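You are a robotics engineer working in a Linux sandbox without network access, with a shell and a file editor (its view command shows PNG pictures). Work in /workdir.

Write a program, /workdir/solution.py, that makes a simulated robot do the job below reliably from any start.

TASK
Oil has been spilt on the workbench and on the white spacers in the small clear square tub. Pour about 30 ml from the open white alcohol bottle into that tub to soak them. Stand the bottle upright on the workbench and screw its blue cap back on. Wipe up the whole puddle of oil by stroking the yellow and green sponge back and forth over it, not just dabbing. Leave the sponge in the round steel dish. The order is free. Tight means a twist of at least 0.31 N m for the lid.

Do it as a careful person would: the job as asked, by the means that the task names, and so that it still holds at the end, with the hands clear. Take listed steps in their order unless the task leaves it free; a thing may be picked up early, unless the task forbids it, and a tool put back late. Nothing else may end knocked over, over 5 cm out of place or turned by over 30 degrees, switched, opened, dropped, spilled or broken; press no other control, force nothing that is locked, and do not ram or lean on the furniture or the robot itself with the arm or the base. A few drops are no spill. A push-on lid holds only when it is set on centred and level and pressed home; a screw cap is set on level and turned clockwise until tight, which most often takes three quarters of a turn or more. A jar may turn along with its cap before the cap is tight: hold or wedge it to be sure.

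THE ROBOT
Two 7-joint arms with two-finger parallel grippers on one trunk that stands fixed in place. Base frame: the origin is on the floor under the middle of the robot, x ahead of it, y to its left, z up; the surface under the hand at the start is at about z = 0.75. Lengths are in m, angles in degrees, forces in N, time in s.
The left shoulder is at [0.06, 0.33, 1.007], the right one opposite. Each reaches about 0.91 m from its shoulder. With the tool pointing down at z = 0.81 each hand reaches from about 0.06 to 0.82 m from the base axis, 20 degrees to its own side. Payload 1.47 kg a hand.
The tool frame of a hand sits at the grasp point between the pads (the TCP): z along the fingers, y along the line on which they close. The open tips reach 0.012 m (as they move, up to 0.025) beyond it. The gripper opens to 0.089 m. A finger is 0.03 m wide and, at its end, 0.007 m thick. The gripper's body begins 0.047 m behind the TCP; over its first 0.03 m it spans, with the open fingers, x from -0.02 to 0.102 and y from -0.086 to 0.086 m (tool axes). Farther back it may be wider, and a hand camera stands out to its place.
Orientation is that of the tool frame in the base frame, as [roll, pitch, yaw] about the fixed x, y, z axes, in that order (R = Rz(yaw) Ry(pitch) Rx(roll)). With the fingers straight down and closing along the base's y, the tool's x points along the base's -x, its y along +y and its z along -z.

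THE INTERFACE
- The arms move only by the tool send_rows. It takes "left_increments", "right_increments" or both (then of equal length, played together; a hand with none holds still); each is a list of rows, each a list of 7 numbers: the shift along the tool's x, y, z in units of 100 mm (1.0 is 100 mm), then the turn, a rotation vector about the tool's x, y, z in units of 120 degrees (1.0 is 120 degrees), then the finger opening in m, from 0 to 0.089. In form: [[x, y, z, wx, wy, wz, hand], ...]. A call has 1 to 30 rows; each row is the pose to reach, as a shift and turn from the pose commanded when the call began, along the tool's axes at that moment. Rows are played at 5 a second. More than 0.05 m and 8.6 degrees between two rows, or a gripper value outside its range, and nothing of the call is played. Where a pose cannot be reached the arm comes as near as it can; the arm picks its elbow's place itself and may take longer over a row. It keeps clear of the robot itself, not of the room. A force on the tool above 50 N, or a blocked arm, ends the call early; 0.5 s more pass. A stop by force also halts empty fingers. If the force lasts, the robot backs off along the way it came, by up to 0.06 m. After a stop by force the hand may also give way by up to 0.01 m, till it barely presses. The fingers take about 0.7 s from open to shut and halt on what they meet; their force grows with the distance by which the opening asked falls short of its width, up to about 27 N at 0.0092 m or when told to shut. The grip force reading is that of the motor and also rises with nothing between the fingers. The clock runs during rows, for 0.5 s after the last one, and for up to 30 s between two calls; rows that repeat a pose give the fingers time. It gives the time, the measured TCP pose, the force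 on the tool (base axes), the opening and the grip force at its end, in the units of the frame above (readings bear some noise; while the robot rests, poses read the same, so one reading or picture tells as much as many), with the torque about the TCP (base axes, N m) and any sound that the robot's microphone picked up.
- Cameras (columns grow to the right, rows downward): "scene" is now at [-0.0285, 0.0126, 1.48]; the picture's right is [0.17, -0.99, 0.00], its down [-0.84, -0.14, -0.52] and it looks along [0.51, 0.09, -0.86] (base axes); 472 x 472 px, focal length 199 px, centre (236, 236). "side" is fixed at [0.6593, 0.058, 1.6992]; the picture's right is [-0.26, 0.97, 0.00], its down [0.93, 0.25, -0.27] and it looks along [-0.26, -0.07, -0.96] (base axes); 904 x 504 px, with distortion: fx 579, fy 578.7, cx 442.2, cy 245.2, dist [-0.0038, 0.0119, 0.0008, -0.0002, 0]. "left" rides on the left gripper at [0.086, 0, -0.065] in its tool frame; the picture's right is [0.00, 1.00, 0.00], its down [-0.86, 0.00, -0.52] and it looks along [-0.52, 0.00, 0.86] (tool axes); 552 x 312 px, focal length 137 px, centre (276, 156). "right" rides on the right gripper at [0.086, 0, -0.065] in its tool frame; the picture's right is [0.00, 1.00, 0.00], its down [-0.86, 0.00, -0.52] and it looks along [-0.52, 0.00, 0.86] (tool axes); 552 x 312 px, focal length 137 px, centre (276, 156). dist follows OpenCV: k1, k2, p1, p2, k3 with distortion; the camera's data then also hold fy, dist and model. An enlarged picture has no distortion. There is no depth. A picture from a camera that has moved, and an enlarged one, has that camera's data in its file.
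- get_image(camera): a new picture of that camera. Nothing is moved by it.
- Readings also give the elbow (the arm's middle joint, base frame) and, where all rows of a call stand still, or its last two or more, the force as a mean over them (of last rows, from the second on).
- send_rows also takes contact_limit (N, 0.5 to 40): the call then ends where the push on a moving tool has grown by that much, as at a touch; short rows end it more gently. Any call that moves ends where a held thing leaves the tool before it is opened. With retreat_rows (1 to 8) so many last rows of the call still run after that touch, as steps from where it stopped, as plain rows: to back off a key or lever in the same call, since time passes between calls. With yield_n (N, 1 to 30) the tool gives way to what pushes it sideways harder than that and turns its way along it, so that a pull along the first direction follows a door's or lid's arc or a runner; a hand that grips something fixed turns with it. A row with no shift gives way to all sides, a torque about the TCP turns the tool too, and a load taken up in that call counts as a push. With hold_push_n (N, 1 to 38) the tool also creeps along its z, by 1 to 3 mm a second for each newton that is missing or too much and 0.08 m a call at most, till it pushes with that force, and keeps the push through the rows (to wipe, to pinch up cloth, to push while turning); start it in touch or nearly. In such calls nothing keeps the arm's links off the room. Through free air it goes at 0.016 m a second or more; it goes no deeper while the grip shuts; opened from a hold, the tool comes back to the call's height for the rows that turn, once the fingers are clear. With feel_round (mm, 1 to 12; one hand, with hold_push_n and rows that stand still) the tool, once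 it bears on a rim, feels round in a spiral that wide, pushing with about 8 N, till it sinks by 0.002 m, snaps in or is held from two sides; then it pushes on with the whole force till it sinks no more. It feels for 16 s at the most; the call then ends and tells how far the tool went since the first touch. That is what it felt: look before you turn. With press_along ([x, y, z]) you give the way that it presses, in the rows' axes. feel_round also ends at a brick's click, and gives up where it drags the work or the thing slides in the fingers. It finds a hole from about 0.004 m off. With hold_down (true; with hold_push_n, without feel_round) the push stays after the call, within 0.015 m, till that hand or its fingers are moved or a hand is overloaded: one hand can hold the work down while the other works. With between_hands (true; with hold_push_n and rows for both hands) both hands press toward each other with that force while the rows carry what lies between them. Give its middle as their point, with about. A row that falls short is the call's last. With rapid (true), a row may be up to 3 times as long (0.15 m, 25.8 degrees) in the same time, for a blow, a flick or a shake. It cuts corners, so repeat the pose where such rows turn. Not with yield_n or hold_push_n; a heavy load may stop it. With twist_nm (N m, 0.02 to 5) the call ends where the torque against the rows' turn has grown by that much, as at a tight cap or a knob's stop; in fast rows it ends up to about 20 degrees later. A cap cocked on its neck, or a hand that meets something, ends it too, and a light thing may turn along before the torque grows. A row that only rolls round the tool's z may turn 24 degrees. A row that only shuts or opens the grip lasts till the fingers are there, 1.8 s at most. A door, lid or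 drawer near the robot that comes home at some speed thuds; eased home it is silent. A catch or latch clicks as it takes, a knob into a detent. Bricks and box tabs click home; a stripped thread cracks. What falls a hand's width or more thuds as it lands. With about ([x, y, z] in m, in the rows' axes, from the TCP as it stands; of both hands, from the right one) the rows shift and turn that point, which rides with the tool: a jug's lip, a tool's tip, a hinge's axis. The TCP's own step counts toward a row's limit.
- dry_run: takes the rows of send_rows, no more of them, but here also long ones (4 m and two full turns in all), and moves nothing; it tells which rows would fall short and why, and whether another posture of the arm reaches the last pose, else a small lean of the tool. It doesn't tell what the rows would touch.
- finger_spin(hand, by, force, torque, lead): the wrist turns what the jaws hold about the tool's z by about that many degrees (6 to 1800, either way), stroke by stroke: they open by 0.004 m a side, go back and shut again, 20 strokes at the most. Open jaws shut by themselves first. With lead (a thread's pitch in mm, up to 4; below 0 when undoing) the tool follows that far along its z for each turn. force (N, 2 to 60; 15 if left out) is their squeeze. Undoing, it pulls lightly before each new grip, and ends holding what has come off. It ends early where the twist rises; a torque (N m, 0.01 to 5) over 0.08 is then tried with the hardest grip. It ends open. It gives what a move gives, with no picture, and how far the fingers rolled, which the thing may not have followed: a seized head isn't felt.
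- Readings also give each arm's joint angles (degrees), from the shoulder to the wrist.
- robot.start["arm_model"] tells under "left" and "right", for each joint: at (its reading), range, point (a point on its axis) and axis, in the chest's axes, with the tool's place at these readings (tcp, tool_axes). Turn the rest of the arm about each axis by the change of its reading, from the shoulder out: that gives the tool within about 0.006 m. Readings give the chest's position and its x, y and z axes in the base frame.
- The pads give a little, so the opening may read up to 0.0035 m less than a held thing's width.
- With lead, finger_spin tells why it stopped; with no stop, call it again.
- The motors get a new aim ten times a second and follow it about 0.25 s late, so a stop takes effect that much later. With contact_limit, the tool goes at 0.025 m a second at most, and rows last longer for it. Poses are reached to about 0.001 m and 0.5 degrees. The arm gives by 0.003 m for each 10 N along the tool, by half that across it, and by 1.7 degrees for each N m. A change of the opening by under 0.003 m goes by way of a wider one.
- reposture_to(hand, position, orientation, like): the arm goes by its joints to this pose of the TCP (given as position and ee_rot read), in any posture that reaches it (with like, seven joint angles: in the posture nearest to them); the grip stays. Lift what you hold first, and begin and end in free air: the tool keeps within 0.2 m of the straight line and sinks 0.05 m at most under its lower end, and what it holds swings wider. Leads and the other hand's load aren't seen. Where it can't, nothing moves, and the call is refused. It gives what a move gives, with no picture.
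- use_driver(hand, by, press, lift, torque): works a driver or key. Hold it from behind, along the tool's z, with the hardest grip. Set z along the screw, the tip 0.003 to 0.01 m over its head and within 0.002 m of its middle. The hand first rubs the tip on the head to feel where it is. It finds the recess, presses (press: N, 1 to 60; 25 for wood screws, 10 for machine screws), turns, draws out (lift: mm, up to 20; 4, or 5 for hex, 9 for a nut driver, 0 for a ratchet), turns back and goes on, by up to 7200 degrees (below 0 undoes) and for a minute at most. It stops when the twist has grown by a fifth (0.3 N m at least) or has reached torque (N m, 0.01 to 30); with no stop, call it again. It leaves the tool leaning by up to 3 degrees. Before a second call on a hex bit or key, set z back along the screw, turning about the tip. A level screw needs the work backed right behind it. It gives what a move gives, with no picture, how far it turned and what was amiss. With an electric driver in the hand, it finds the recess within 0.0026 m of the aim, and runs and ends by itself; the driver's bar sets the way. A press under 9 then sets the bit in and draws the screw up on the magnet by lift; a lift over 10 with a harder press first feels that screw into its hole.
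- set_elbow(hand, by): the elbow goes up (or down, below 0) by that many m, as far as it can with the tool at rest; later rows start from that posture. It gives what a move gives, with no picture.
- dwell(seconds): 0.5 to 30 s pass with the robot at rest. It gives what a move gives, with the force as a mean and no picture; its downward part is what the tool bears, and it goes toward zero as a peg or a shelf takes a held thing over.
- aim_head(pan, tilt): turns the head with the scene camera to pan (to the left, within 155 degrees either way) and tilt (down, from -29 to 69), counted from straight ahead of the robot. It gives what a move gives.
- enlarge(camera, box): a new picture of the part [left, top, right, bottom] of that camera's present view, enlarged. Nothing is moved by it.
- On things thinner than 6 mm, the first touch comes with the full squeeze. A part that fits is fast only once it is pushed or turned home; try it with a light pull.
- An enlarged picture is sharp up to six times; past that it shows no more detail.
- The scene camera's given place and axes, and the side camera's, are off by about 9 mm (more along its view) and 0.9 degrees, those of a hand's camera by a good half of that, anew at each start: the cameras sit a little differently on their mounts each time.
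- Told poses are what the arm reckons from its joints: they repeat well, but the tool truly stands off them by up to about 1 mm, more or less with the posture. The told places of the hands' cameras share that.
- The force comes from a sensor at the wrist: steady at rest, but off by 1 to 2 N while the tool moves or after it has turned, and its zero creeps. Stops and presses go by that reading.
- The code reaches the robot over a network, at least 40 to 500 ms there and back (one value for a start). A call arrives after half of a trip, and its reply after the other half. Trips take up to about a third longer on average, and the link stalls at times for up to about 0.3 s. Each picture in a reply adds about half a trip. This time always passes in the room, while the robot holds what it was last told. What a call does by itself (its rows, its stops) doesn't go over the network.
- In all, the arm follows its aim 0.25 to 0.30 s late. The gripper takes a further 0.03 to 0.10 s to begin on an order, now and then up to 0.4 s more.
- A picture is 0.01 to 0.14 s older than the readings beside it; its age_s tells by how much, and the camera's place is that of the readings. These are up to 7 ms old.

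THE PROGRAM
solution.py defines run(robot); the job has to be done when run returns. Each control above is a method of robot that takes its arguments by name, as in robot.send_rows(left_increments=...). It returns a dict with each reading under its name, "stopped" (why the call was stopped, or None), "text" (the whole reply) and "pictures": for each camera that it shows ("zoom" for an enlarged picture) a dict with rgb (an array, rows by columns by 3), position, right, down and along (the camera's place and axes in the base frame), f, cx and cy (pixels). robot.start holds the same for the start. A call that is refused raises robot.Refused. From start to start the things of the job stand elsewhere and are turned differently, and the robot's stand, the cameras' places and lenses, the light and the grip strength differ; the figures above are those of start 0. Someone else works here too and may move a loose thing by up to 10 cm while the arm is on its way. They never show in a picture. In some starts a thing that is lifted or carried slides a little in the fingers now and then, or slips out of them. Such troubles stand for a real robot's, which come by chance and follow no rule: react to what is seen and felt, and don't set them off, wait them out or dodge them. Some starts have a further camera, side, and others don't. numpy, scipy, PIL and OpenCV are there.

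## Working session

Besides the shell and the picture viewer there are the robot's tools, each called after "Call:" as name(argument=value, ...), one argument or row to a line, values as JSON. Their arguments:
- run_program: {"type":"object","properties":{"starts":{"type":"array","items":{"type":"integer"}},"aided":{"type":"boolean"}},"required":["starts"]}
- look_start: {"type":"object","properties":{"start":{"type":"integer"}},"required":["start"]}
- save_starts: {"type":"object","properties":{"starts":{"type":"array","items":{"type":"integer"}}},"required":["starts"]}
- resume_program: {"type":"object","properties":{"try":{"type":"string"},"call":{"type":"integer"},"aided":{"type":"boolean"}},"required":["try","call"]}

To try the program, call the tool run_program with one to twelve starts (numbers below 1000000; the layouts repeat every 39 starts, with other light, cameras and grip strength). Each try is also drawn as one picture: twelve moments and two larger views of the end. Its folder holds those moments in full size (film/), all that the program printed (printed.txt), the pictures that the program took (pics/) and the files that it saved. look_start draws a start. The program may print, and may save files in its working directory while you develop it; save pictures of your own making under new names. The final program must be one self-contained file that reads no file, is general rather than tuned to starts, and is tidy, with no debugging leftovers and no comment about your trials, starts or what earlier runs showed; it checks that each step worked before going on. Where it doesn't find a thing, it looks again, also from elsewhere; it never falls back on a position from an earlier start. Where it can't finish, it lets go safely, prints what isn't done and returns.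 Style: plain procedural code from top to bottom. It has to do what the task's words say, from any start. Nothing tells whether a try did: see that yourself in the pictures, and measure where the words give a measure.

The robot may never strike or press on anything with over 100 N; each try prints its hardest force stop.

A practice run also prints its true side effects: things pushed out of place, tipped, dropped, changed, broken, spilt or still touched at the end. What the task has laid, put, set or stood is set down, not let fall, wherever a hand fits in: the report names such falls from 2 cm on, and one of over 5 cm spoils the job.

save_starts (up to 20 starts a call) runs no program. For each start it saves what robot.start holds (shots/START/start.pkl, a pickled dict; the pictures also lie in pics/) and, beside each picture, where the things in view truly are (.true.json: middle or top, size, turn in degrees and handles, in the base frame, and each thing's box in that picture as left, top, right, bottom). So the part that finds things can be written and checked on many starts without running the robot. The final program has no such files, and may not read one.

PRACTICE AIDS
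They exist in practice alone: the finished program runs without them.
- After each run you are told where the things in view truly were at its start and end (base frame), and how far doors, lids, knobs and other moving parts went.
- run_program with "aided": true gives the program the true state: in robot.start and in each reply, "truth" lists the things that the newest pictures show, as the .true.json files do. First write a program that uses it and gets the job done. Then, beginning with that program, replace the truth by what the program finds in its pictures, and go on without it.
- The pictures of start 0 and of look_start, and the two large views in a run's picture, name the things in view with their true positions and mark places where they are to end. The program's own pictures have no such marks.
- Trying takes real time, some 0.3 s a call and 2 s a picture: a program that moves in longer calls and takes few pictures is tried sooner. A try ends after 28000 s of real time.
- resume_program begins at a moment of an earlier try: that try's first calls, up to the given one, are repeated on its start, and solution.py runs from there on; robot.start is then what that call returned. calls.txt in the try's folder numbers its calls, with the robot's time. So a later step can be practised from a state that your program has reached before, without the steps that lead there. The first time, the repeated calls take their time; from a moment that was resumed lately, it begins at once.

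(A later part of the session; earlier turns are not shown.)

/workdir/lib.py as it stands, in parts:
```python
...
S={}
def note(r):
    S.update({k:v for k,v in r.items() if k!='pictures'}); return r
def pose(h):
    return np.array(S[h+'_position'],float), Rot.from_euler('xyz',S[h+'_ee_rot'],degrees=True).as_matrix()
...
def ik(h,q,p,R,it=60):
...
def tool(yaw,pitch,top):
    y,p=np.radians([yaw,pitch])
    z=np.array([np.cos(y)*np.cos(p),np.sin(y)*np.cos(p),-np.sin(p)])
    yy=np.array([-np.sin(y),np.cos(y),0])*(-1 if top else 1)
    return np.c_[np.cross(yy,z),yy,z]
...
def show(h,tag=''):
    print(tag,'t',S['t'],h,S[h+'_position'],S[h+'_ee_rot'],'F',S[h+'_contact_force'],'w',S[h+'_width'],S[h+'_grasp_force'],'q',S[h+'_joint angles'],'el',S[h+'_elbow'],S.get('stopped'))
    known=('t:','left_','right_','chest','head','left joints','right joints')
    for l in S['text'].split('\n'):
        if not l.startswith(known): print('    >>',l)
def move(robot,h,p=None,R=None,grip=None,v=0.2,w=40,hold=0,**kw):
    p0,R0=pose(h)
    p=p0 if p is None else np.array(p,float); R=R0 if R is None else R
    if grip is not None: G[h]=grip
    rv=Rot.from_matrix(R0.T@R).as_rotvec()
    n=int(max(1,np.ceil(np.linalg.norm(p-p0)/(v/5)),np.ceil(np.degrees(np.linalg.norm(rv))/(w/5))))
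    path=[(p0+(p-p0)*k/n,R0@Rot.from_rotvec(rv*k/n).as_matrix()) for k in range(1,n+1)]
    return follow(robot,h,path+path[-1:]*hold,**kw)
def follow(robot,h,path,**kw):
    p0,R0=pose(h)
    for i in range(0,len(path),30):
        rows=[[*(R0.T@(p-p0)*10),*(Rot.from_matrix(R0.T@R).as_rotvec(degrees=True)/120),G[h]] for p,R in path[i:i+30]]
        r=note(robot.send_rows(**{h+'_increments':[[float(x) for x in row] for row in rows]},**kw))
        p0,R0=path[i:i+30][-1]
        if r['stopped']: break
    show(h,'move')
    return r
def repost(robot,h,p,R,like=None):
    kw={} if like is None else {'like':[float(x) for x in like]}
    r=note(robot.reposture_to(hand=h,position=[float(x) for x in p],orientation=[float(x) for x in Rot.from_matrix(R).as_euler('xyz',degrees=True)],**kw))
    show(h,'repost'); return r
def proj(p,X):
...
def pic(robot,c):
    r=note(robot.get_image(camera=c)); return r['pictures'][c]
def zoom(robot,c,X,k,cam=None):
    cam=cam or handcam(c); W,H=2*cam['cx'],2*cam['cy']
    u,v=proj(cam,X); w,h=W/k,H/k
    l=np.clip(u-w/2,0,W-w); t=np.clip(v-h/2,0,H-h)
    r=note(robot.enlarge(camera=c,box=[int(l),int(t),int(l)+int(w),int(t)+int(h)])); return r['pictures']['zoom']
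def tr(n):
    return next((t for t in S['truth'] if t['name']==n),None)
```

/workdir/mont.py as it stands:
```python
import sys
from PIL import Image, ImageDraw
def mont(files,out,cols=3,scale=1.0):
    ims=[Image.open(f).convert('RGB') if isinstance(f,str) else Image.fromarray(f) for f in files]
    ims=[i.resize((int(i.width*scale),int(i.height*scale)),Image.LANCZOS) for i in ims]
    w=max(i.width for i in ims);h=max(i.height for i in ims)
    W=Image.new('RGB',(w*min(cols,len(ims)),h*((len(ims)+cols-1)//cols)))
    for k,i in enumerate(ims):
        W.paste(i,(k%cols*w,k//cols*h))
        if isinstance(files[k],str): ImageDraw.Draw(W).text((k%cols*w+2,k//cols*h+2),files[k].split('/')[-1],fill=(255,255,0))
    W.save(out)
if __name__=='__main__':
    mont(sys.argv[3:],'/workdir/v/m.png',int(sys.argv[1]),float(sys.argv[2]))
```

```bash
cd /workdir; grep -E "^W|SLIP" runs/006_start*/printed.txt; sed -n 7,26p runs/006_start22/printed.txt | cut -c1-150;  python3 mont.py 4 0.9 $(ls runs/006_start3/pics/*.png | tail -n 19)
```

```text
runs/006_start22/printed.txt:W0 [-0.4, 0.8, 0.67]
runs/006_start22/printed.txt:SLIP
runs/006_start22/printed.txt:W1 [-0.54, 0.82, -1.11]
runs/006_start3/printed.txt:W0 [0.08, -0.24, -0.26]
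runs/006_start3/printed.txt:W1 [-0.1, -0.15, -1.95]
move t 11.3 left [0.5299, 0.0998, 0.8294] [-179.9, -55.0, -6.0] F [-0.6, 0.8, 0.4] w 0.0888 0.0 q [26.2, 30.6, 18.5, 141.9, 44.7, -54.3, -15.7] el [0.
W0 [-0.4, 0.8, 0.67]
move t 19.5 left [0.53, 0.0998, 0.8298] [-179.8, -55.0, -6.2] F [-0.3, 0.8, 0.7] w 0.0531 28.0 q [26.1, 30.5, 18.5, 142.0, 44.6, -54.3, -15.8] el [0.2
move t 21.5 left [0.5327, 0.0987, 0.8976] [179.6, -55.9, -5.8] F [2.1, 0.3, 10.0] w 0.0228 28.0 q [27.5, 17.8, 18.9, 142.6, 53.7, -45.6, -23.9] el [0.
{'name': 'alcohol bottle', 'centre': [0.525, 0.1, 0.824], 'size': [0.054, 0.054, 0.148], 'yaw': -80.0, 'tilt': 0, 'foot_top_z': [0.75, 0.898]}
SLIP
move t 23.9 left [0.5322, 0.0988, 0.8977] [179.7, -55.8, -5.9] F [-0.5, 0.7, 0.6] w 0.0888 0.0 q [27.6, 17.6, 18.9, 142.7, 53.8, -45.6, -24.0] el [0.1
{'name': 'alcohol bottle', 'centre': [0.526, 0.1, 0.824], 'size': [0.054, 0.054, 0.148], 'yaw': -80.0, 'tilt': 0, 'foot_top_z': [0.75, 0.898]}
move t 24.9 left [0.5232, 0.1018, 0.8228] [-179.6, -54.3, -6.4] F [-0.7, 0.7, 0.7] w 0.0888 0.0 q [26.8, 31.0, 18.0, 143.0, 44.2, -54.7, -14.6] el [0.
move t 26.5 left [0.5232, 0.1015, 0.8229] [-179.4, -54.3, -6.6] F [-0.5, 1.0, 0.9] w 0.0521 27.6 q [26.9, 31.0, 18.0, 142.9, 44.3, -54.7, -14.8] el [0
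move t 27.9 left [0.5261, 0.1005, 0.8896] [179.4, -54.7, -5.5] F [-0.5, 1.2, -1.4] w 0.0521 27.7 q [28.2, 17.7, 18.4, 143.7, 53.9, -45.2, -23.0] el [0
{'name': 'alcohol bottle', 'centre': [0.529, 0.101, 0.891], 'size': [0.054, 0.054, 0.148], 'yaw': -80.0, 'tilt': 1, 'foot_top_z': [0.816, 0.965]}
W1 [-0.54, 0.82, -1.11]
move t 36.9 left [0.7704, 0.1348, 0.8935] [179.8, -55.1, -5.8] F [-0.5, 0.7, -1.1] w 0.0521 27.1 q [26.4, 41.4, -2.3, 97.6, 50.1, -18.8, -36.3] el [0.
move t 38.1 left [0.7697, 0.1352, 0.8559] [-179.9, -55.0, -6.3] F [-0.5, 0.6, -1.0] w 0.0521 27.5 q [20.8, 45.8, 4.3, 97.6, 43.7, -23.7, -33.5] el [0.
move t 39.9 left [0.7703, 0.135, 0.8439] [-179.9, -54.9, -6.3] F [-0.1, 0.0, -0.8] w 0.0521 27.9 q [19.8, 47.5, 5.5, 97.1, 42.2, -25.0, -32.7] el [0.2
move t 41.7 left [0.7702, 0.135, 0.8438] [-179.9, -54.9, -6.3] F [0.0, 0.0, 0.0] w 0.0795 0.0 q [19.8, 47.5, 5.5, 97.1, 42.2, -25.0, -32.7] el [0.295,
move t 43.4 left [0.7702, 0.135, 0.8439] [-179.9, -54.9, -6.3] F [0.0, 0.0, 0.0] w 0.0521 28.1 q [19.9, 47.5, 5.5, 97.1, 42.2, -25.0, -32.7] el [0.295
move t 44.6 left [0.7698, 0.135, 0.8973] [180.0, -55.1, -5.7] F [-0.1, 0.1, -1.9] w 0.0521 27.5 q [27.9, 40.9, -4.1, 97.9, 50.4, -18.1, -35.6] el [0.2
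move t 47.2 left [0.5105, 0.2233, 0.8844] [-179.8, -55.1, -6.3] F [0.0, 0.0, -1.8] w 0.0521 27.5 q [0.3, 8.9, 23.3, 162.7, 22.1, -47.7, -8.3] el [0.15
```

View /workdir/v/m.png

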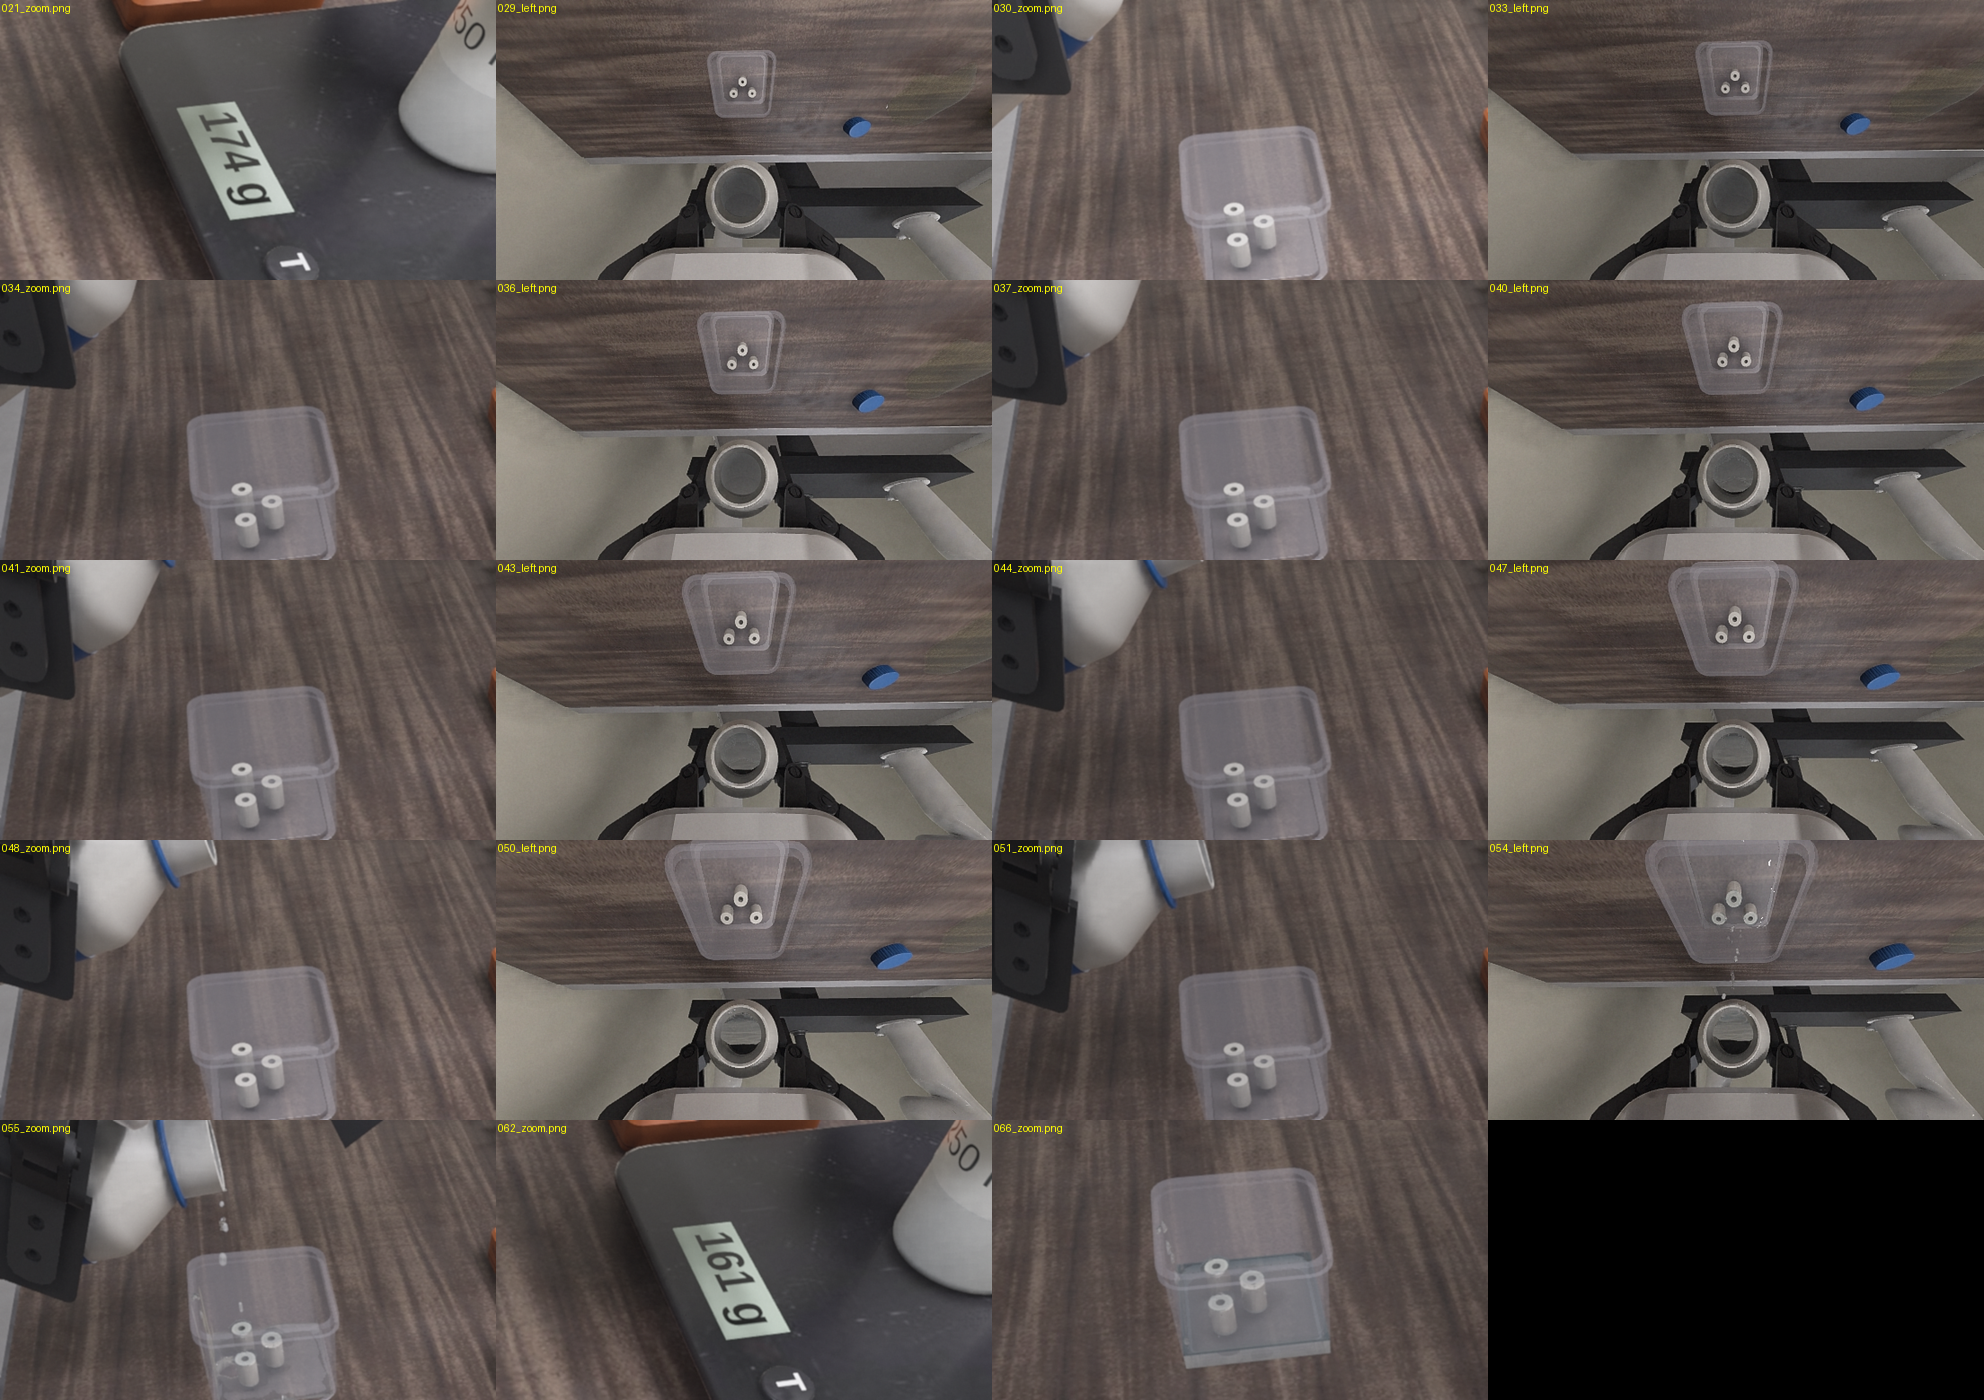

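```bash
cd /workdir; python3 mont.py 3 1.1 $(ls runs/006_start22/pics/*.png | tail -n 19 | sed -n '1p;15,19p'); grep -E "^(60|84) " runs/006_start*/printed.txt; cut -c1-100 runs/006_start3/printed.txt | sed -n 9,24p
```

```text
runs/006_start22/printed.txt:60 {'name': 'alcohol bottle', 'centre': [0.459, 0.227, 0.863], 'size': [0.054, 0.054, 0.148], 'yaw': -88.0, 'tilt': 60, 'foot_top_z': [0.797, 0.929]}
runs/006_start22/printed.txt:84 {'name': 'alcohol bottle', 'centre': [0.452, 0.229, 0.834], 'size': [0.054, 0.054, 0.148], 'yaw': -94.0, 'tilt': 84, 'foot_top_z': [0.794, 0.875]}
runs/006_start3/printed.txt:60 {'name': 'alcohol bottle', 'centre': [0.451, 0.271, 0.864], 'size': [0.054, 0.054, 0.148], 'yaw': -86.0, 'tilt': 60, 'foot_top_z': [0.801, 0.928]}
runs/006_start3/printed.txt:84 {'name': 'alcohol bottle', 'centre': [0.446, 0.272, 0.839], 'size': [0.054, 0.054, 0.148], 'yaw': -90.0, 'tilt': 84, 'foot_top_z': [0.801, 0.877]}
move t 20.0 left [0.5297, 0.1498, 0.8299] [179.9, -55.0, -0.9] F [-0.2, -0.4, -0.3] w 0.0536 27.8 q 
move t 21.4 left [0.5293, 0.1499, 0.8902] [179.9, -54.9, -0.9] F [0.1, 0.1, -1.7] w 0.0536 28.2 q [2
{'name': 'alcohol bottle', 'centre': [0.53, 0.149, 0.884], 'size': [0.054, 0.054, 0.148], 'yaw': -90
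W1 [-0.1, -0.15, -1.95]
move t 30.7 left [0.7707, 0.185, 0.8929] [179.9, -54.9, -0.9] F [-0.3, -0.5, -2.0] w 0.0528 25.9 q [
move t 31.7 left [0.7703, 0.1845, 0.8563] [179.8, -55.0, -0.9] F [0.0, -0.1, -1.6] w 0.0528 26.0 q [
move t 33.6 left [0.7705, 0.1857, 0.85] [179.9, -54.9, -0.9] F [0.2, 0.0, 0.1] w 0.0528 25.8 q [16.2
    >> stopped in row 6 (left hand): the force on the tool changed by as much as was asked; the comm
move t 35.7 left [0.7704, 0.1857, 0.8499] [-179.9, -55.4, -1.0] F [-0.2, -0.1, -0.2] w 0.08 0.1 q [1
move t 37.6 left [0.7705, 0.1858, 0.85] [180.0, -55.3, -1.0] F [-0.1, 0.0, -0.2] w 0.0528 27.5 q [15
move t 38.8 left [0.7692, 0.185, 0.8979] [-180.0, -55.1, -1.0] F [-0.1, 0.1, -2.1] w 0.0528 27.8 q [
move t 41.5 left [0.5112, 0.2691, 0.886] [-180.0, -54.8, -0.8] F [-0.2, -0.1, -1.7] w 0.0528 27.9 q 
move t 44.2 left [0.4632, 0.2711, 0.8756] [180.0, -5.1, -1.0] F [-0.3, 0.1, -1.8] w 0.0528 27.4 q [-
move t 48.6 left [0.4573, 0.2712, 0.8674] [180.0, 5.2, -1.0] F [-0.1, 0.0, -1.7] w 0.0528 27.4 q [-5
60 {'name': 'alcohol bottle', 'centre': [0.451, 0.271, 0.864], 'size': [0.054, 0.054, 0.148], 'yaw':
move t 52.0 left [0.4557, 0.2715, 0.8637] [-179.7, 9.0, -0.9] F [-0.3, -0.3, -1.4] w 0.0528 27.9 q [
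```

View /workdir/v/m.png

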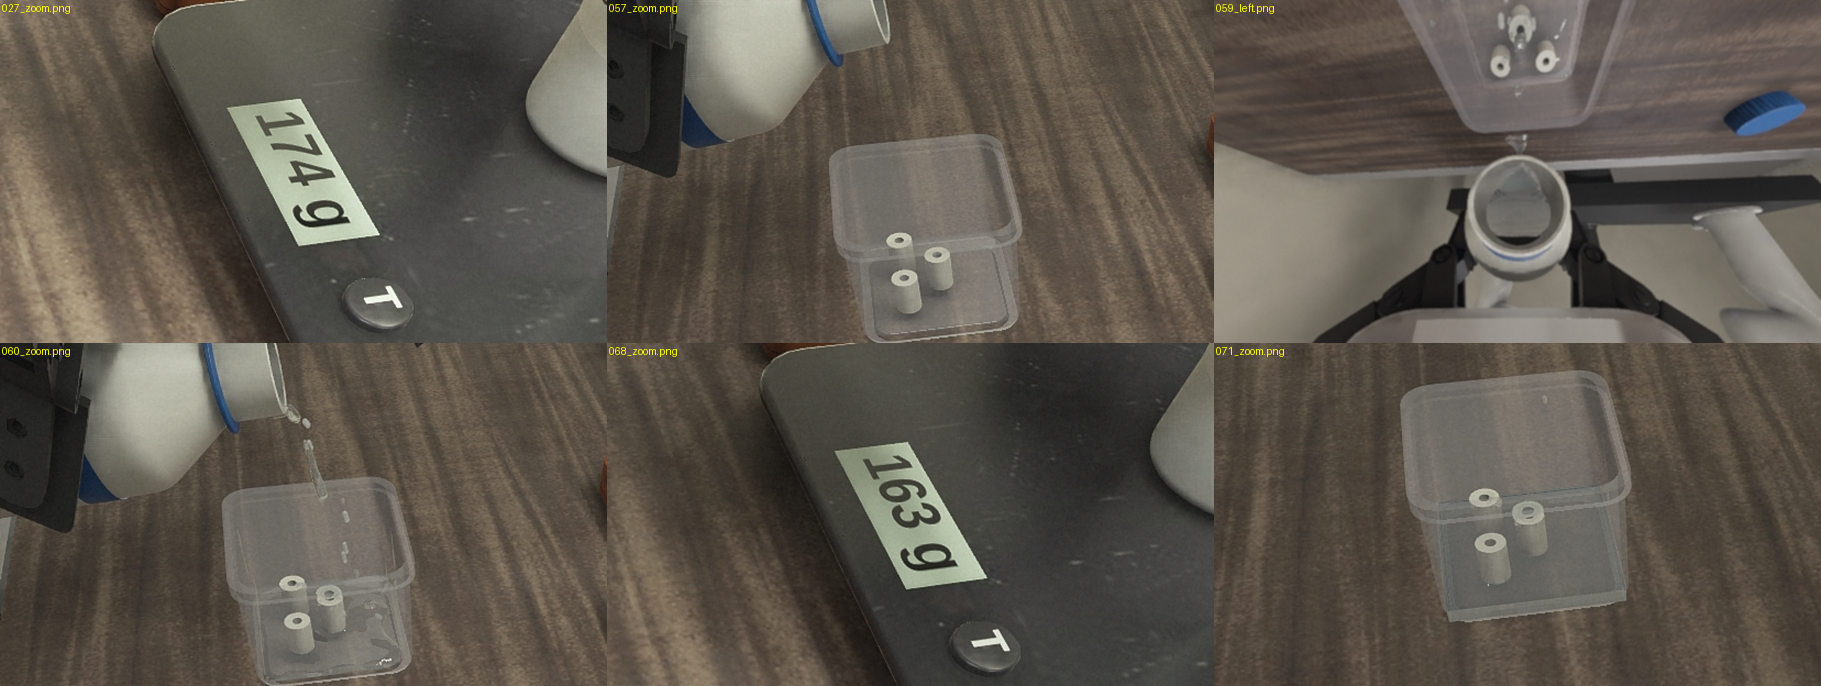

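```bash
cd /workdir; python3 - <<'E'
s=open('lib.py').read()
s=s.replace('''def move(robot,h,p=None,R=None,grip=None,v=0.2,w=40,hold=0,**kw):
    p0,R0=pose(h)''','''C={}
def aim(h): return C.get(h) or pose(h)
def move(robot,h,p=None,R=None,grip=None,v=0.2,w=40,hold=0,**kw):
    p0,R0=aim(h)''')
s=s.replace('''def follow(robot,h,path,**kw):
    p0,R0=pose(h)''','''def follow(robot,h,path,**kw):
    p0,R0=aim(h)''')
s=s.replace('''        if r['stopped']: break
''','''        C[h]=(p0,R0)
        if r['stopped'] or 'hold_push_n' in kw: C[h]=None
        if r['stopped']: break
''')
s=s.replace("    show(h,'repost'); return r","    C[h]=(np.array(p,float),R); show(h,'repost'); return r")
s=s.replace("if not l.startswith(known)","if not l.startswith(known) and l!=S.get('stopped')")
s=s.replace("'w',S[h+'_width']","'M',S[h+'_ft_torque'],'w',S[h+'_width']")
open('lib.py','w').write(s)
E
cat > e3.py <<'E'
def run(robot):
    note(robot.start)
    b=np.array(tr('alcohol bottle')['centre']); lid=np.array(tr('lid')['centre'])
    note(robot.aim_head(pan=10,tilt=50))
    side=robot.start['pictures']['side']
    move(robot,'right',[0.35,-0.3,1.05])
    R=tool(-60,90,True); p=np.r_[lid[:2],0.98]
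    q,e=ik('left',[30,0,0,120,0,60,0],p,R); print(q,e)
    repost(robot,'left',p,R,q)
    pic(robot,'left')
    az=np.degrees(np.arctan2(b[1]+0.33,b[0]-0.06))
    Rr=tool(az-15,30,False); g=np.r_[b[:2],0.83]; d=Rr[:,2]*[1,1,0]; d/=np.linalg.norm(d)
    po=np.array([0.46,-0.12,0.93]); Ro=tool(80,30,False)
    q,e=ik('right',[20,20,0,120,-60,-50,-140],po,Ro); print(q,e)
    repost(robot,'right',po,Ro,q)
    move(robot,'left',np.r_[lid[:2]+[0.06,0],0.785],grip=0.03)
    move(robot,'left',np.r_[lid[:2]+[0.06,0],0.765],v=0.008,contact_limit=3)
    zoom(robot,'right',np.r_[lid[:2]+[0.06,0],0.84],1.6)
    move(robot,'left',np.r_[lid[:2]+[0.06,0],0.83],grip=0.055)
    move(robot,'left',np.r_[lid[:2],0.83],tool(0,90,True))
    pic(robot,'left')
    zoom(robot,'right',np.r_[lid[:2],0.89],1.6)
    move(robot,'left',np.r_[lid[:2],0.778],R,v=0.1)
    pic(robot,'left')
    move(robot,'left',grip=0.0)
    zoom(robot,'left',lid,3)
    move(robot,'left',np.r_[lid[:2],0.97]); print(tr('lid'))
    move(robot,'left',np.r_[b[:2]+[0.02,0.05],0.98],tool(az-15,90,True))
    move(robot,'right',g-0.09*d+[0,0,0.04],Rr)
    pic(robot,'right')
    move(robot,'right',g-0.04*d+[0,0,0.01],Rr)
    move(robot,'right',g,Rr,contact_limit=4)
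    move(robot,'right',grip=0.0)
    pic(robot,'right'); print(tr('alcohol bottle'))
    b=np.array(tr('alcohol bottle')['centre'])
    move(robot,'left',np.r_[b[:2],0.94])
    pic(robot,'left'); print(tr('lid'))
    zoom(robot,'left',np.r_[b[:2],0.9],3)
    move(robot,'left',np.r_[b[:2],0.90],v=0.01,contact_limit=3); print(tr('lid'))
    zoom(robot,'left',np.r_[b[:2],0.9],3)
    sc=pic(robot,'scene')
    zoom(robot,'scene',np.r_[b[:2],0.9],6,sc)
    for i in range(2):
        r=note(robot.finger_spin(hand='left',by=720,force=20,torque=0.45,lead=3)); C['left']=None
        show('left','spin'); show('right'); print(tr('lid'),tr('alcohol bottle'),r.keys())
        zoom(robot,'left',np.r_[b[:2],0.9],3)
    move(robot,'left',grip=0.06)
    move(robot,'left',np.r_[b[:2],1.0])
    move(robot,'right',grip=0.089)
    move(robot,'right',g-0.10*d+[0,0,0.06],Rr)
    zoom(robot,'right',np.r_[b[:2],0.88],3); print(tr('lid'),tr('alcohol bottle'))
E
cat lib.py e3.py > solution.py
```

```text
(no output)
```

Call:
run_program(
  starts=[5],
  aided=true,
)

```text
start 5: the program ran to its end; ended at 68 s after 40 calls; force stops 0; side effects: alcohol/cap on the floor; picture: runs/007_start5/film.png
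truly, at the start (base frame, m): alcohol bottle middle [0.471, 0.227, 0.824], turned 109.0 degrees; small tub middle [0.426, 0.398, 0.771], turned -16.0 degrees; workbench top [0.77, -0.1, 0.75], turned -90.0 degrees; sponge middle [0.448, -0.169, 0.766]; steel parts dish middle [0.587, -0.288, 0.765], turned -149.0 degrees; nylon spacer middle [0.434, 0.383, 0.76], turned -16.0 degrees; nylon spacer middle [0.427, 0.4, 0.76], turned -16.0 degrees; checker button middle [0.682, 0.322, 0.768], slid to -0.0 (shut 0.0, open 0.002); pack checker middle [0.716, 0.322, 0.769], turned -90.0 degrees; lid middle [0.46, 0.09, 0.758], turned -90.0 degrees; pack charger middle [0.761, 0.45, 0.769], turned -90.0 degrees; bench scale tare button middle [0.674, 0.13, 0.769], slid to -0.0 (shut 0.0, open 0.002)
truly, at the end (base frame, m): alcohol bottle middle [0.471, 0.227, 0.824], turned 109.0 degrees; small tub middle [0.426, 0.398, 0.771], turned -16.0 degrees; workbench top [0.77, -0.1, 0.75], turned -90.0 degrees; sponge middle [0.448, -0.169, 0.766]; steel parts dish middle [0.587, -0.288, 0.765], turned -149.0 degrees; nylon spacer middle [0.434, 0.383, 0.76], turned -16.0 degrees; nylon spacer middle [0.411, 0.39, 0.76], turned -16.0 degrees; nylon spacer middle [0.427, 0.4, 0.76], turned -16.0 degrees; bench scale tare button middle [0.674, 0.13, 0.769], slid to -0.0 (shut 0.0, open 0.002); checker button middle [0.682, 0.322, 0.768], slid to -0.0 (shut 0.0, open 0.002); pack checker middle [0.716, 0.322, 0.769], turned -90.0 degrees; bench scale middle [0.76, 0.185, 0.759], turned -90.0 degrees; iron cord middle [0.767, -0.01, 0.757]; pack charger middle [0.761, 0.45, 0.769], turned -90.0 degrees
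truly, parts that move: checker button slides from 0 (shut) to 2 (open) mm: -0 at the start, -0 to -0 on the way, -0 at the end; bench scale tare button slides from 0 (shut) to 2 (open) mm: -0 at the start, -0 to -0 on the way, -0 at the end; sprung jaw of the board holder slides from 0 (shut) to 14 (open) mm: 3.8 at the start, 3.8 to 3.8 on the way, 3.8 at the end; top drawer unit drawer slides from 0 (shut) to 455 (open) mm: 0 at the start, 0 to 0 on the way, 0 at the end
int angles', 'left_elbow', 'right_position', 'right_ee_rot', 'right_contact_force', 'right_mean force', 'right_ft_torque', 'right_width', 'right_grasp_force', 'right_joint angles', 'right_elbow', 'chest position', 'chest axes', 'head pan, tilt', 'heard', 'fingers rolled', 'strokes', 'truth', 'pictures'])
spin t 63.0 left [0.4734, 0.2258, 0.9325] [179.7, -0.2, 8.4] F [0.1, -0.1, -0.4] M [0.01, 0.02, 0.01] w 0.0 21.5 q [6.5, -6.2, 7.4, 129.7, 1.2, 56.2, 21.6] el [0.079, 0.3209, 1.3039] the jaws are shut, and hold nothing
    >> fingers rolled: 0.0
    >> strokes: 0
    >> stopped: the jaws are shut, and hold nothing
 t 63.0 right [0.4706, 0.227, 0.8303] [179.9, 59.8, -141.4] F [-0.1, 0.1, 0.0] M [-0.01, 0.0, -0.01] w 0.0525 27.5 q [89.1, 51.7, -35.7, 113.2, 12.6, -30.9, -154.0] el [0.0949, -0.0739, 1.1552] the jaws are shut, and hold nothing
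    >> fingers rolled: 0.0
    >> strokes: 0
    >> stopped: the jaws are shut, and hold nothing
None {'name': 'alcohol bottle', 'centre': [0.471, 0.227, 0.824], 'size': [0.054, 0.054, 0.148], 'yaw': 109.0, 'tilt': 0, 'foot_top_z': [0.75, 0.898]} dict_keys(['stopped', 'text', 't', 'left_position', 'left_ee_rot', 'left_contact_force', 'left_mean force', 'left_ft_torque', 'left_width', 'left_grasp_force', 'left_joint angles', 'left_elbow', 'right_position', 'right_ee_rot', 'right_contact_force', 'right_mean force', 'right_ft_torque', 'right_width', 'right_grasp_force', 'right_joint angles', 'right_elbow', 'chest position', 'chest axes', 'head pan, tilt', 'fingers rolled', 'strokes', 'truth', 'pictures'])
move t 64.4 left [0.4734, 0.2258, 0.9325] [179.7, -0.2, 8.4] F [-0.2, -0.2, -0.4] M [0.02, -0.02, 0.0] w 0.0602 0.2 q [6.5, -6.2, 7.4, 129.7, 1.2, 56.2, 21.6] el [0.079, 0.3209, 1.3039] None
move t 65.4 left [0.4705, 0.2271, 1.0003] [179.7, -0.2, 8.4] F [0.1, -0.3, -0.1] M [0.03, 0.02, 0.01] w 0.0602 0.1 q [6.4, -10.4, 7.1, 122.5, 1.6, 67.4, 21.1] el [0.0581, 0.3239, 1.305] None
move t 66.7 right [0.4706, 0.227, 0.8303] [179.9, 59.9, -141.4] F [0.2, 0.2, -0.1] M [-0.01, 0.0, -0.01] w 0.089 0.1 q [89.1, 51.8, -35.7, 113.2, 12.6, -30.9, -154.0] el [0.0949, -0.0739, 1.1552] None
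move t 67.9 right [0.3925, 0.1644, 0.8901] [179.8, 59.8, -141.4] F [0.1, -0.2, -0.4] M [0.04, -0.02, 0.01] w 0.089 0.1 q [112.1, 36.5, -51.1, 137.1, 14.1, -32.9, -153.6] el [0.0219, -0.128, 1.2231] None
None {'name': 'alcohol bottle', 'centre': [0.471, 0.227, 0.824], 'size': [0.054, 0.054, 0.148], 'yaw': 109.0, 'tilt': 0, 'foot_top_z': [0.75, 0.898]}
```

```bash
cd /workdir; cut -c1-230 runs/007_start5/printed.txt | head -36;  python3 mont.py 3 1.1 $(ls runs/007_start5/pics/*.png | tail -n +6)
```

```text
move t 3.2 right [0.3494, -0.3001, 1.0501] [179.8, 0.0, -180.0] F [-0.2, 0.1, -0.1] M [0.0, -0.02, 0.0] w 0.089 0.1 q [27.5, -39.1, -15.6, 135.8, -9.7, 82.2, -163.4] el [-0.0621, -0.41, 1.2662] None
[ 30.5474  -1.0205   0.4048 115.9458   0.0075  65.0717 -29.0502] 1.4451748072101408e-06
repost t 7.7 left [0.4601, 0.0903, 0.9797] [179.9, -0.1, -59.9] F [0.0, 0.1, -0.3] M [-0.02, 0.05, 0.05] w 0.089 0.0 q [19.3, -1.0, 11.5, 116.0, 0.4, 65.0, -29.3] el [0.0998, 0.3051, 1.301] None
[   5.72     23.3522  -12.188   127.1688  -99.6715  -66.2329 -146.6218] 3.1467268878190975e-05
repost t 11.6 right [0.4595, -0.1198, 0.9299] [179.7, 60.0, -100.3] F [-0.4, 0.3, -0.1] M [0.08, -0.05, -0.05] w 0.089 0.2 q [3.3, 23.2, -9.5, 127.2, -100.3, -65.3, -146.4] el [0.2233, -0.329, 1.2561] None
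move t 13.4 left [0.52, 0.0898, 0.7848] [-179.9, 0.0, -59.9] F [-0.2, 0.6, 0.1] M [-0.09, 0.01, 0.06] w 0.0294 0.0 q [18.8, 24.9, 9.1, 117.0, -6.2, 38.6, -27.9] el [0.218, 0.2668, 1.251] None
move t 15.8 left [0.5201, 0.0901, 0.7755] [-179.9, 0.0, -59.9] F [0.0, 0.0, 0.4] M [-0.01, 0.03, 0.01] w 0.0301 0.4 q [18.9, 26.0, 8.9, 117.1, -6.6, 37.3, -27.7] el [0.223, 0.2659, 1.248] stopped in row 8 (left hand): the force on
move t 17.1 left [0.5199, 0.0901, 0.8299] [-179.8, -0.1, -59.9] F [0.4, -0.1, 0.1] M [0.01, 0.04, 0.01] w 0.0547 0.1 q [18.1, 19.6, 10.0, 116.1, -4.9, 44.5, -28.8] el [0.1969, 0.276, 1.266] None
move t 19.4 left [0.4601, 0.0904, 0.8296] [180.0, 0.0, 0.0] F [0.3, 0.0, 0.0] M [0.02, 0.04, 0.01] w 0.0547 0.2 q [26.9, 11.0, 4.0, 128.1, -1.2, 40.8, 31.8] el [0.1541, 0.278, 1.2848] None
move t 22.0 left [0.4603, 0.0901, 0.7782] [179.8, 0.0, -60.0] F [0.1, -0.3, 0.0] M [0.04, 0.01, 0.0] w 0.0547 0.0 q [19.1, 18.1, 11.6, 129.1, -6.2, 33.3, -24.7] el [0.1888, 0.274, 1.2689] None
move t 23.4 left [0.46, 0.0904, 0.7777] [179.8, 0.0, -59.9] F [0.0, 0.0, 0.2] M [0.01, -0.01, 0.01] w 0.0291 27.2 q [19.1, 18.1, 11.5, 129.2, -6.2, 33.2, -24.6] el [0.1888, 0.274, 1.2689] None
move t 25.2 left [0.4596, 0.0906, 0.97] [179.8, 0.0, -59.9] F [-0.2, -0.2, -0.5] M [0.05, -0.03, 0.0] w 0.0291 27.6 q [17.2, -0.6, 13.6, 117.1, 0.4, 63.6, -29.3] el [0.1022, 0.3041, 1.301] None
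{'name': 'lid', 'centre': [0.459, 0.09, 0.95], 'size': [0.03, 0.03, 0.016], 'yaw': -90.0, 'tilt': 0, 'foot_top_z': [0.942, 0.958]}
move t 28.5 left [0.4914, 0.2772, 0.9799] [-179.9, -0.1, 38.6] F [0.0, -0.1, 0.1] M [0.01, 0.0, 0.01] w 0.0291 27.6 q [2.5, -7.0, 4.4, 122.5, 0.4, 64.5, 45.2] el [0.0761, 0.3251, 1.304] None
move t 30.7 right [0.4016, 0.1697, 0.8714] [179.7, 59.9, -141.5] F [0.0, 0.0, -0.1] M [0.05, -0.04, -0.03] w 0.089 0.0 q [91.1, 33.3, -25.9, 132.4, 29.1, -38.4, -175.0] el [0.079, -0.129, 1.2261] None
move t 31.9 right [0.4399, 0.202, 0.8401] [-180.0, 59.9, -141.4] F [-0.4, 0.4, -0.6] M [0.07, -0.09, -0.08] w 0.089 0.1 q [91.2, 45.4, -32.6, 122.0, 19.3, -34.7, -161.8] el [0.083, -0.0899, 1.1809] None
move t 34.2 right [0.4702, 0.227, 0.8302] [180.0, 59.9, -141.3] F [-0.2, -0.2, -0.2] M [0.03, -0.05, 0.0] w 0.089 0.1 q [89.2, 51.8, -35.7, 113.3, 12.8, -30.9, -154.1] el [0.094, -0.074, 1.1549] None
move t 35.9 right [0.4706, 0.227, 0.8304] [179.8, 59.9, -141.5] F [0.2, -0.3, 0.0] M [0.03, 0.01, 0.03] w 0.0525 27.1 q [89.0, 51.7, -35.6, 113.2, 12.6, -30.9, -154.0] el [0.0949, -0.0739, 1.1552] None
{'name': 'alcohol bottle', 'centre': [0.471, 0.227, 0.824], 'size': [0.054, 0.054, 0.148], 'yaw': 109.0, 'tilt': 0, 'foot_top_z': [0.75, 0.898]}
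move t 37.1 left [0.4712, 0.2271, 0.9393] [180.0, 0.0, 38.5] F [-0.1, -0.6, 0.2] M [0.09, -0.02, 0.01] w 0.0291 28.4 q [5.5, -6.9, 8.2, 129.2, 1.2, 57.6, 51.5] el [0.0759, 0.3212, 1.304] None
{'name': 'lid', 'centre': [0.471, 0.226, 0.919], 'size': [0.03, 0.03, 0.016], 'yaw': 9.0, 'tilt': 0, 'foot_top_z': [0.911, 0.927]}
move t 39.8 left [0.4705, 0.2275, 0.926] [-180.0, 0.1, 38.5] F [-0.2, -0.2, 0.2] M [0.02, -0.03, 0.0] w 0.0291 28.3 q [5.5, -6.0, 8.3, 130.7, 1.2, 55.3, 51.6] el [0.0801, 0.32, 1.3039] stopped in row 9 (left hand): the force on th
{'name': 'lid', 'centre': [0.471, 0.226, 0.906], 'size': [0.03, 0.03, 0.016], 'yaw': 9.0, 'tilt': 0, 'foot_top_z': [0.898, 0.914]}
spin t 60.7 left [0.4734, 0.2258, 0.9325] [179.7, -0.2, 8.4] F [-0.1, -0.1, -0.3] M [0.01, -0.01, 0.01] w 0.0 21.1 q [6.5, -6.2, 7.4, 129.7, 1.2, 56.2, 21.6] el [0.079, 0.3209, 1.3039] the grip shut on nothing
    >> heard: thud, thud
    >> fingers rolled: 210.0
    >> strokes: 2
    >> stopped: the grip shut on nothing
 t 60.7 right [0.4706, 0.227, 0.8303] [179.9, 59.8, -141.4] F [0.0, -0.2, 0.2] M [-0.02, 0.05, 0.02] w 0.0525 27.4 q [89.1, 51.7, -35.7, 113.2, 12.6, -30.9, -154.0] el [0.0949, -0.0739, 1.1552] the grip shut on nothing
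    >> heard: thud, thud
    >> fingers rolled: 210.0
    >> strokes: 2
    >> stopped: the grip shut on nothing
None {'name': 'alcohol bottle', 'centre': [0.471, 0.227, 0.824], 'size': [0.054, 0.054, 0.148], 'yaw': 109.0, 'tilt': 0, 'foot_top_z': [0.75, 0.898]} dict_keys(['stopped', 'text', 't', 'left_position', 'left_ee_rot', 'left_contact
spin t 63.0 left [0.4734, 0.2258, 0.9325] [179.7, -0.2, 8.4] F [0.1, -0.1, -0.4] M [0.01, 0.02, 0.01] w 0.0 21.5 q [6.5, -6.2, 7.4, 129.7, 1.2, 56.2, 21.6] el [0.079, 0.3209, 1.3039] the jaws are shut, and hold nothing
    >> fingers rolled: 0.0
```

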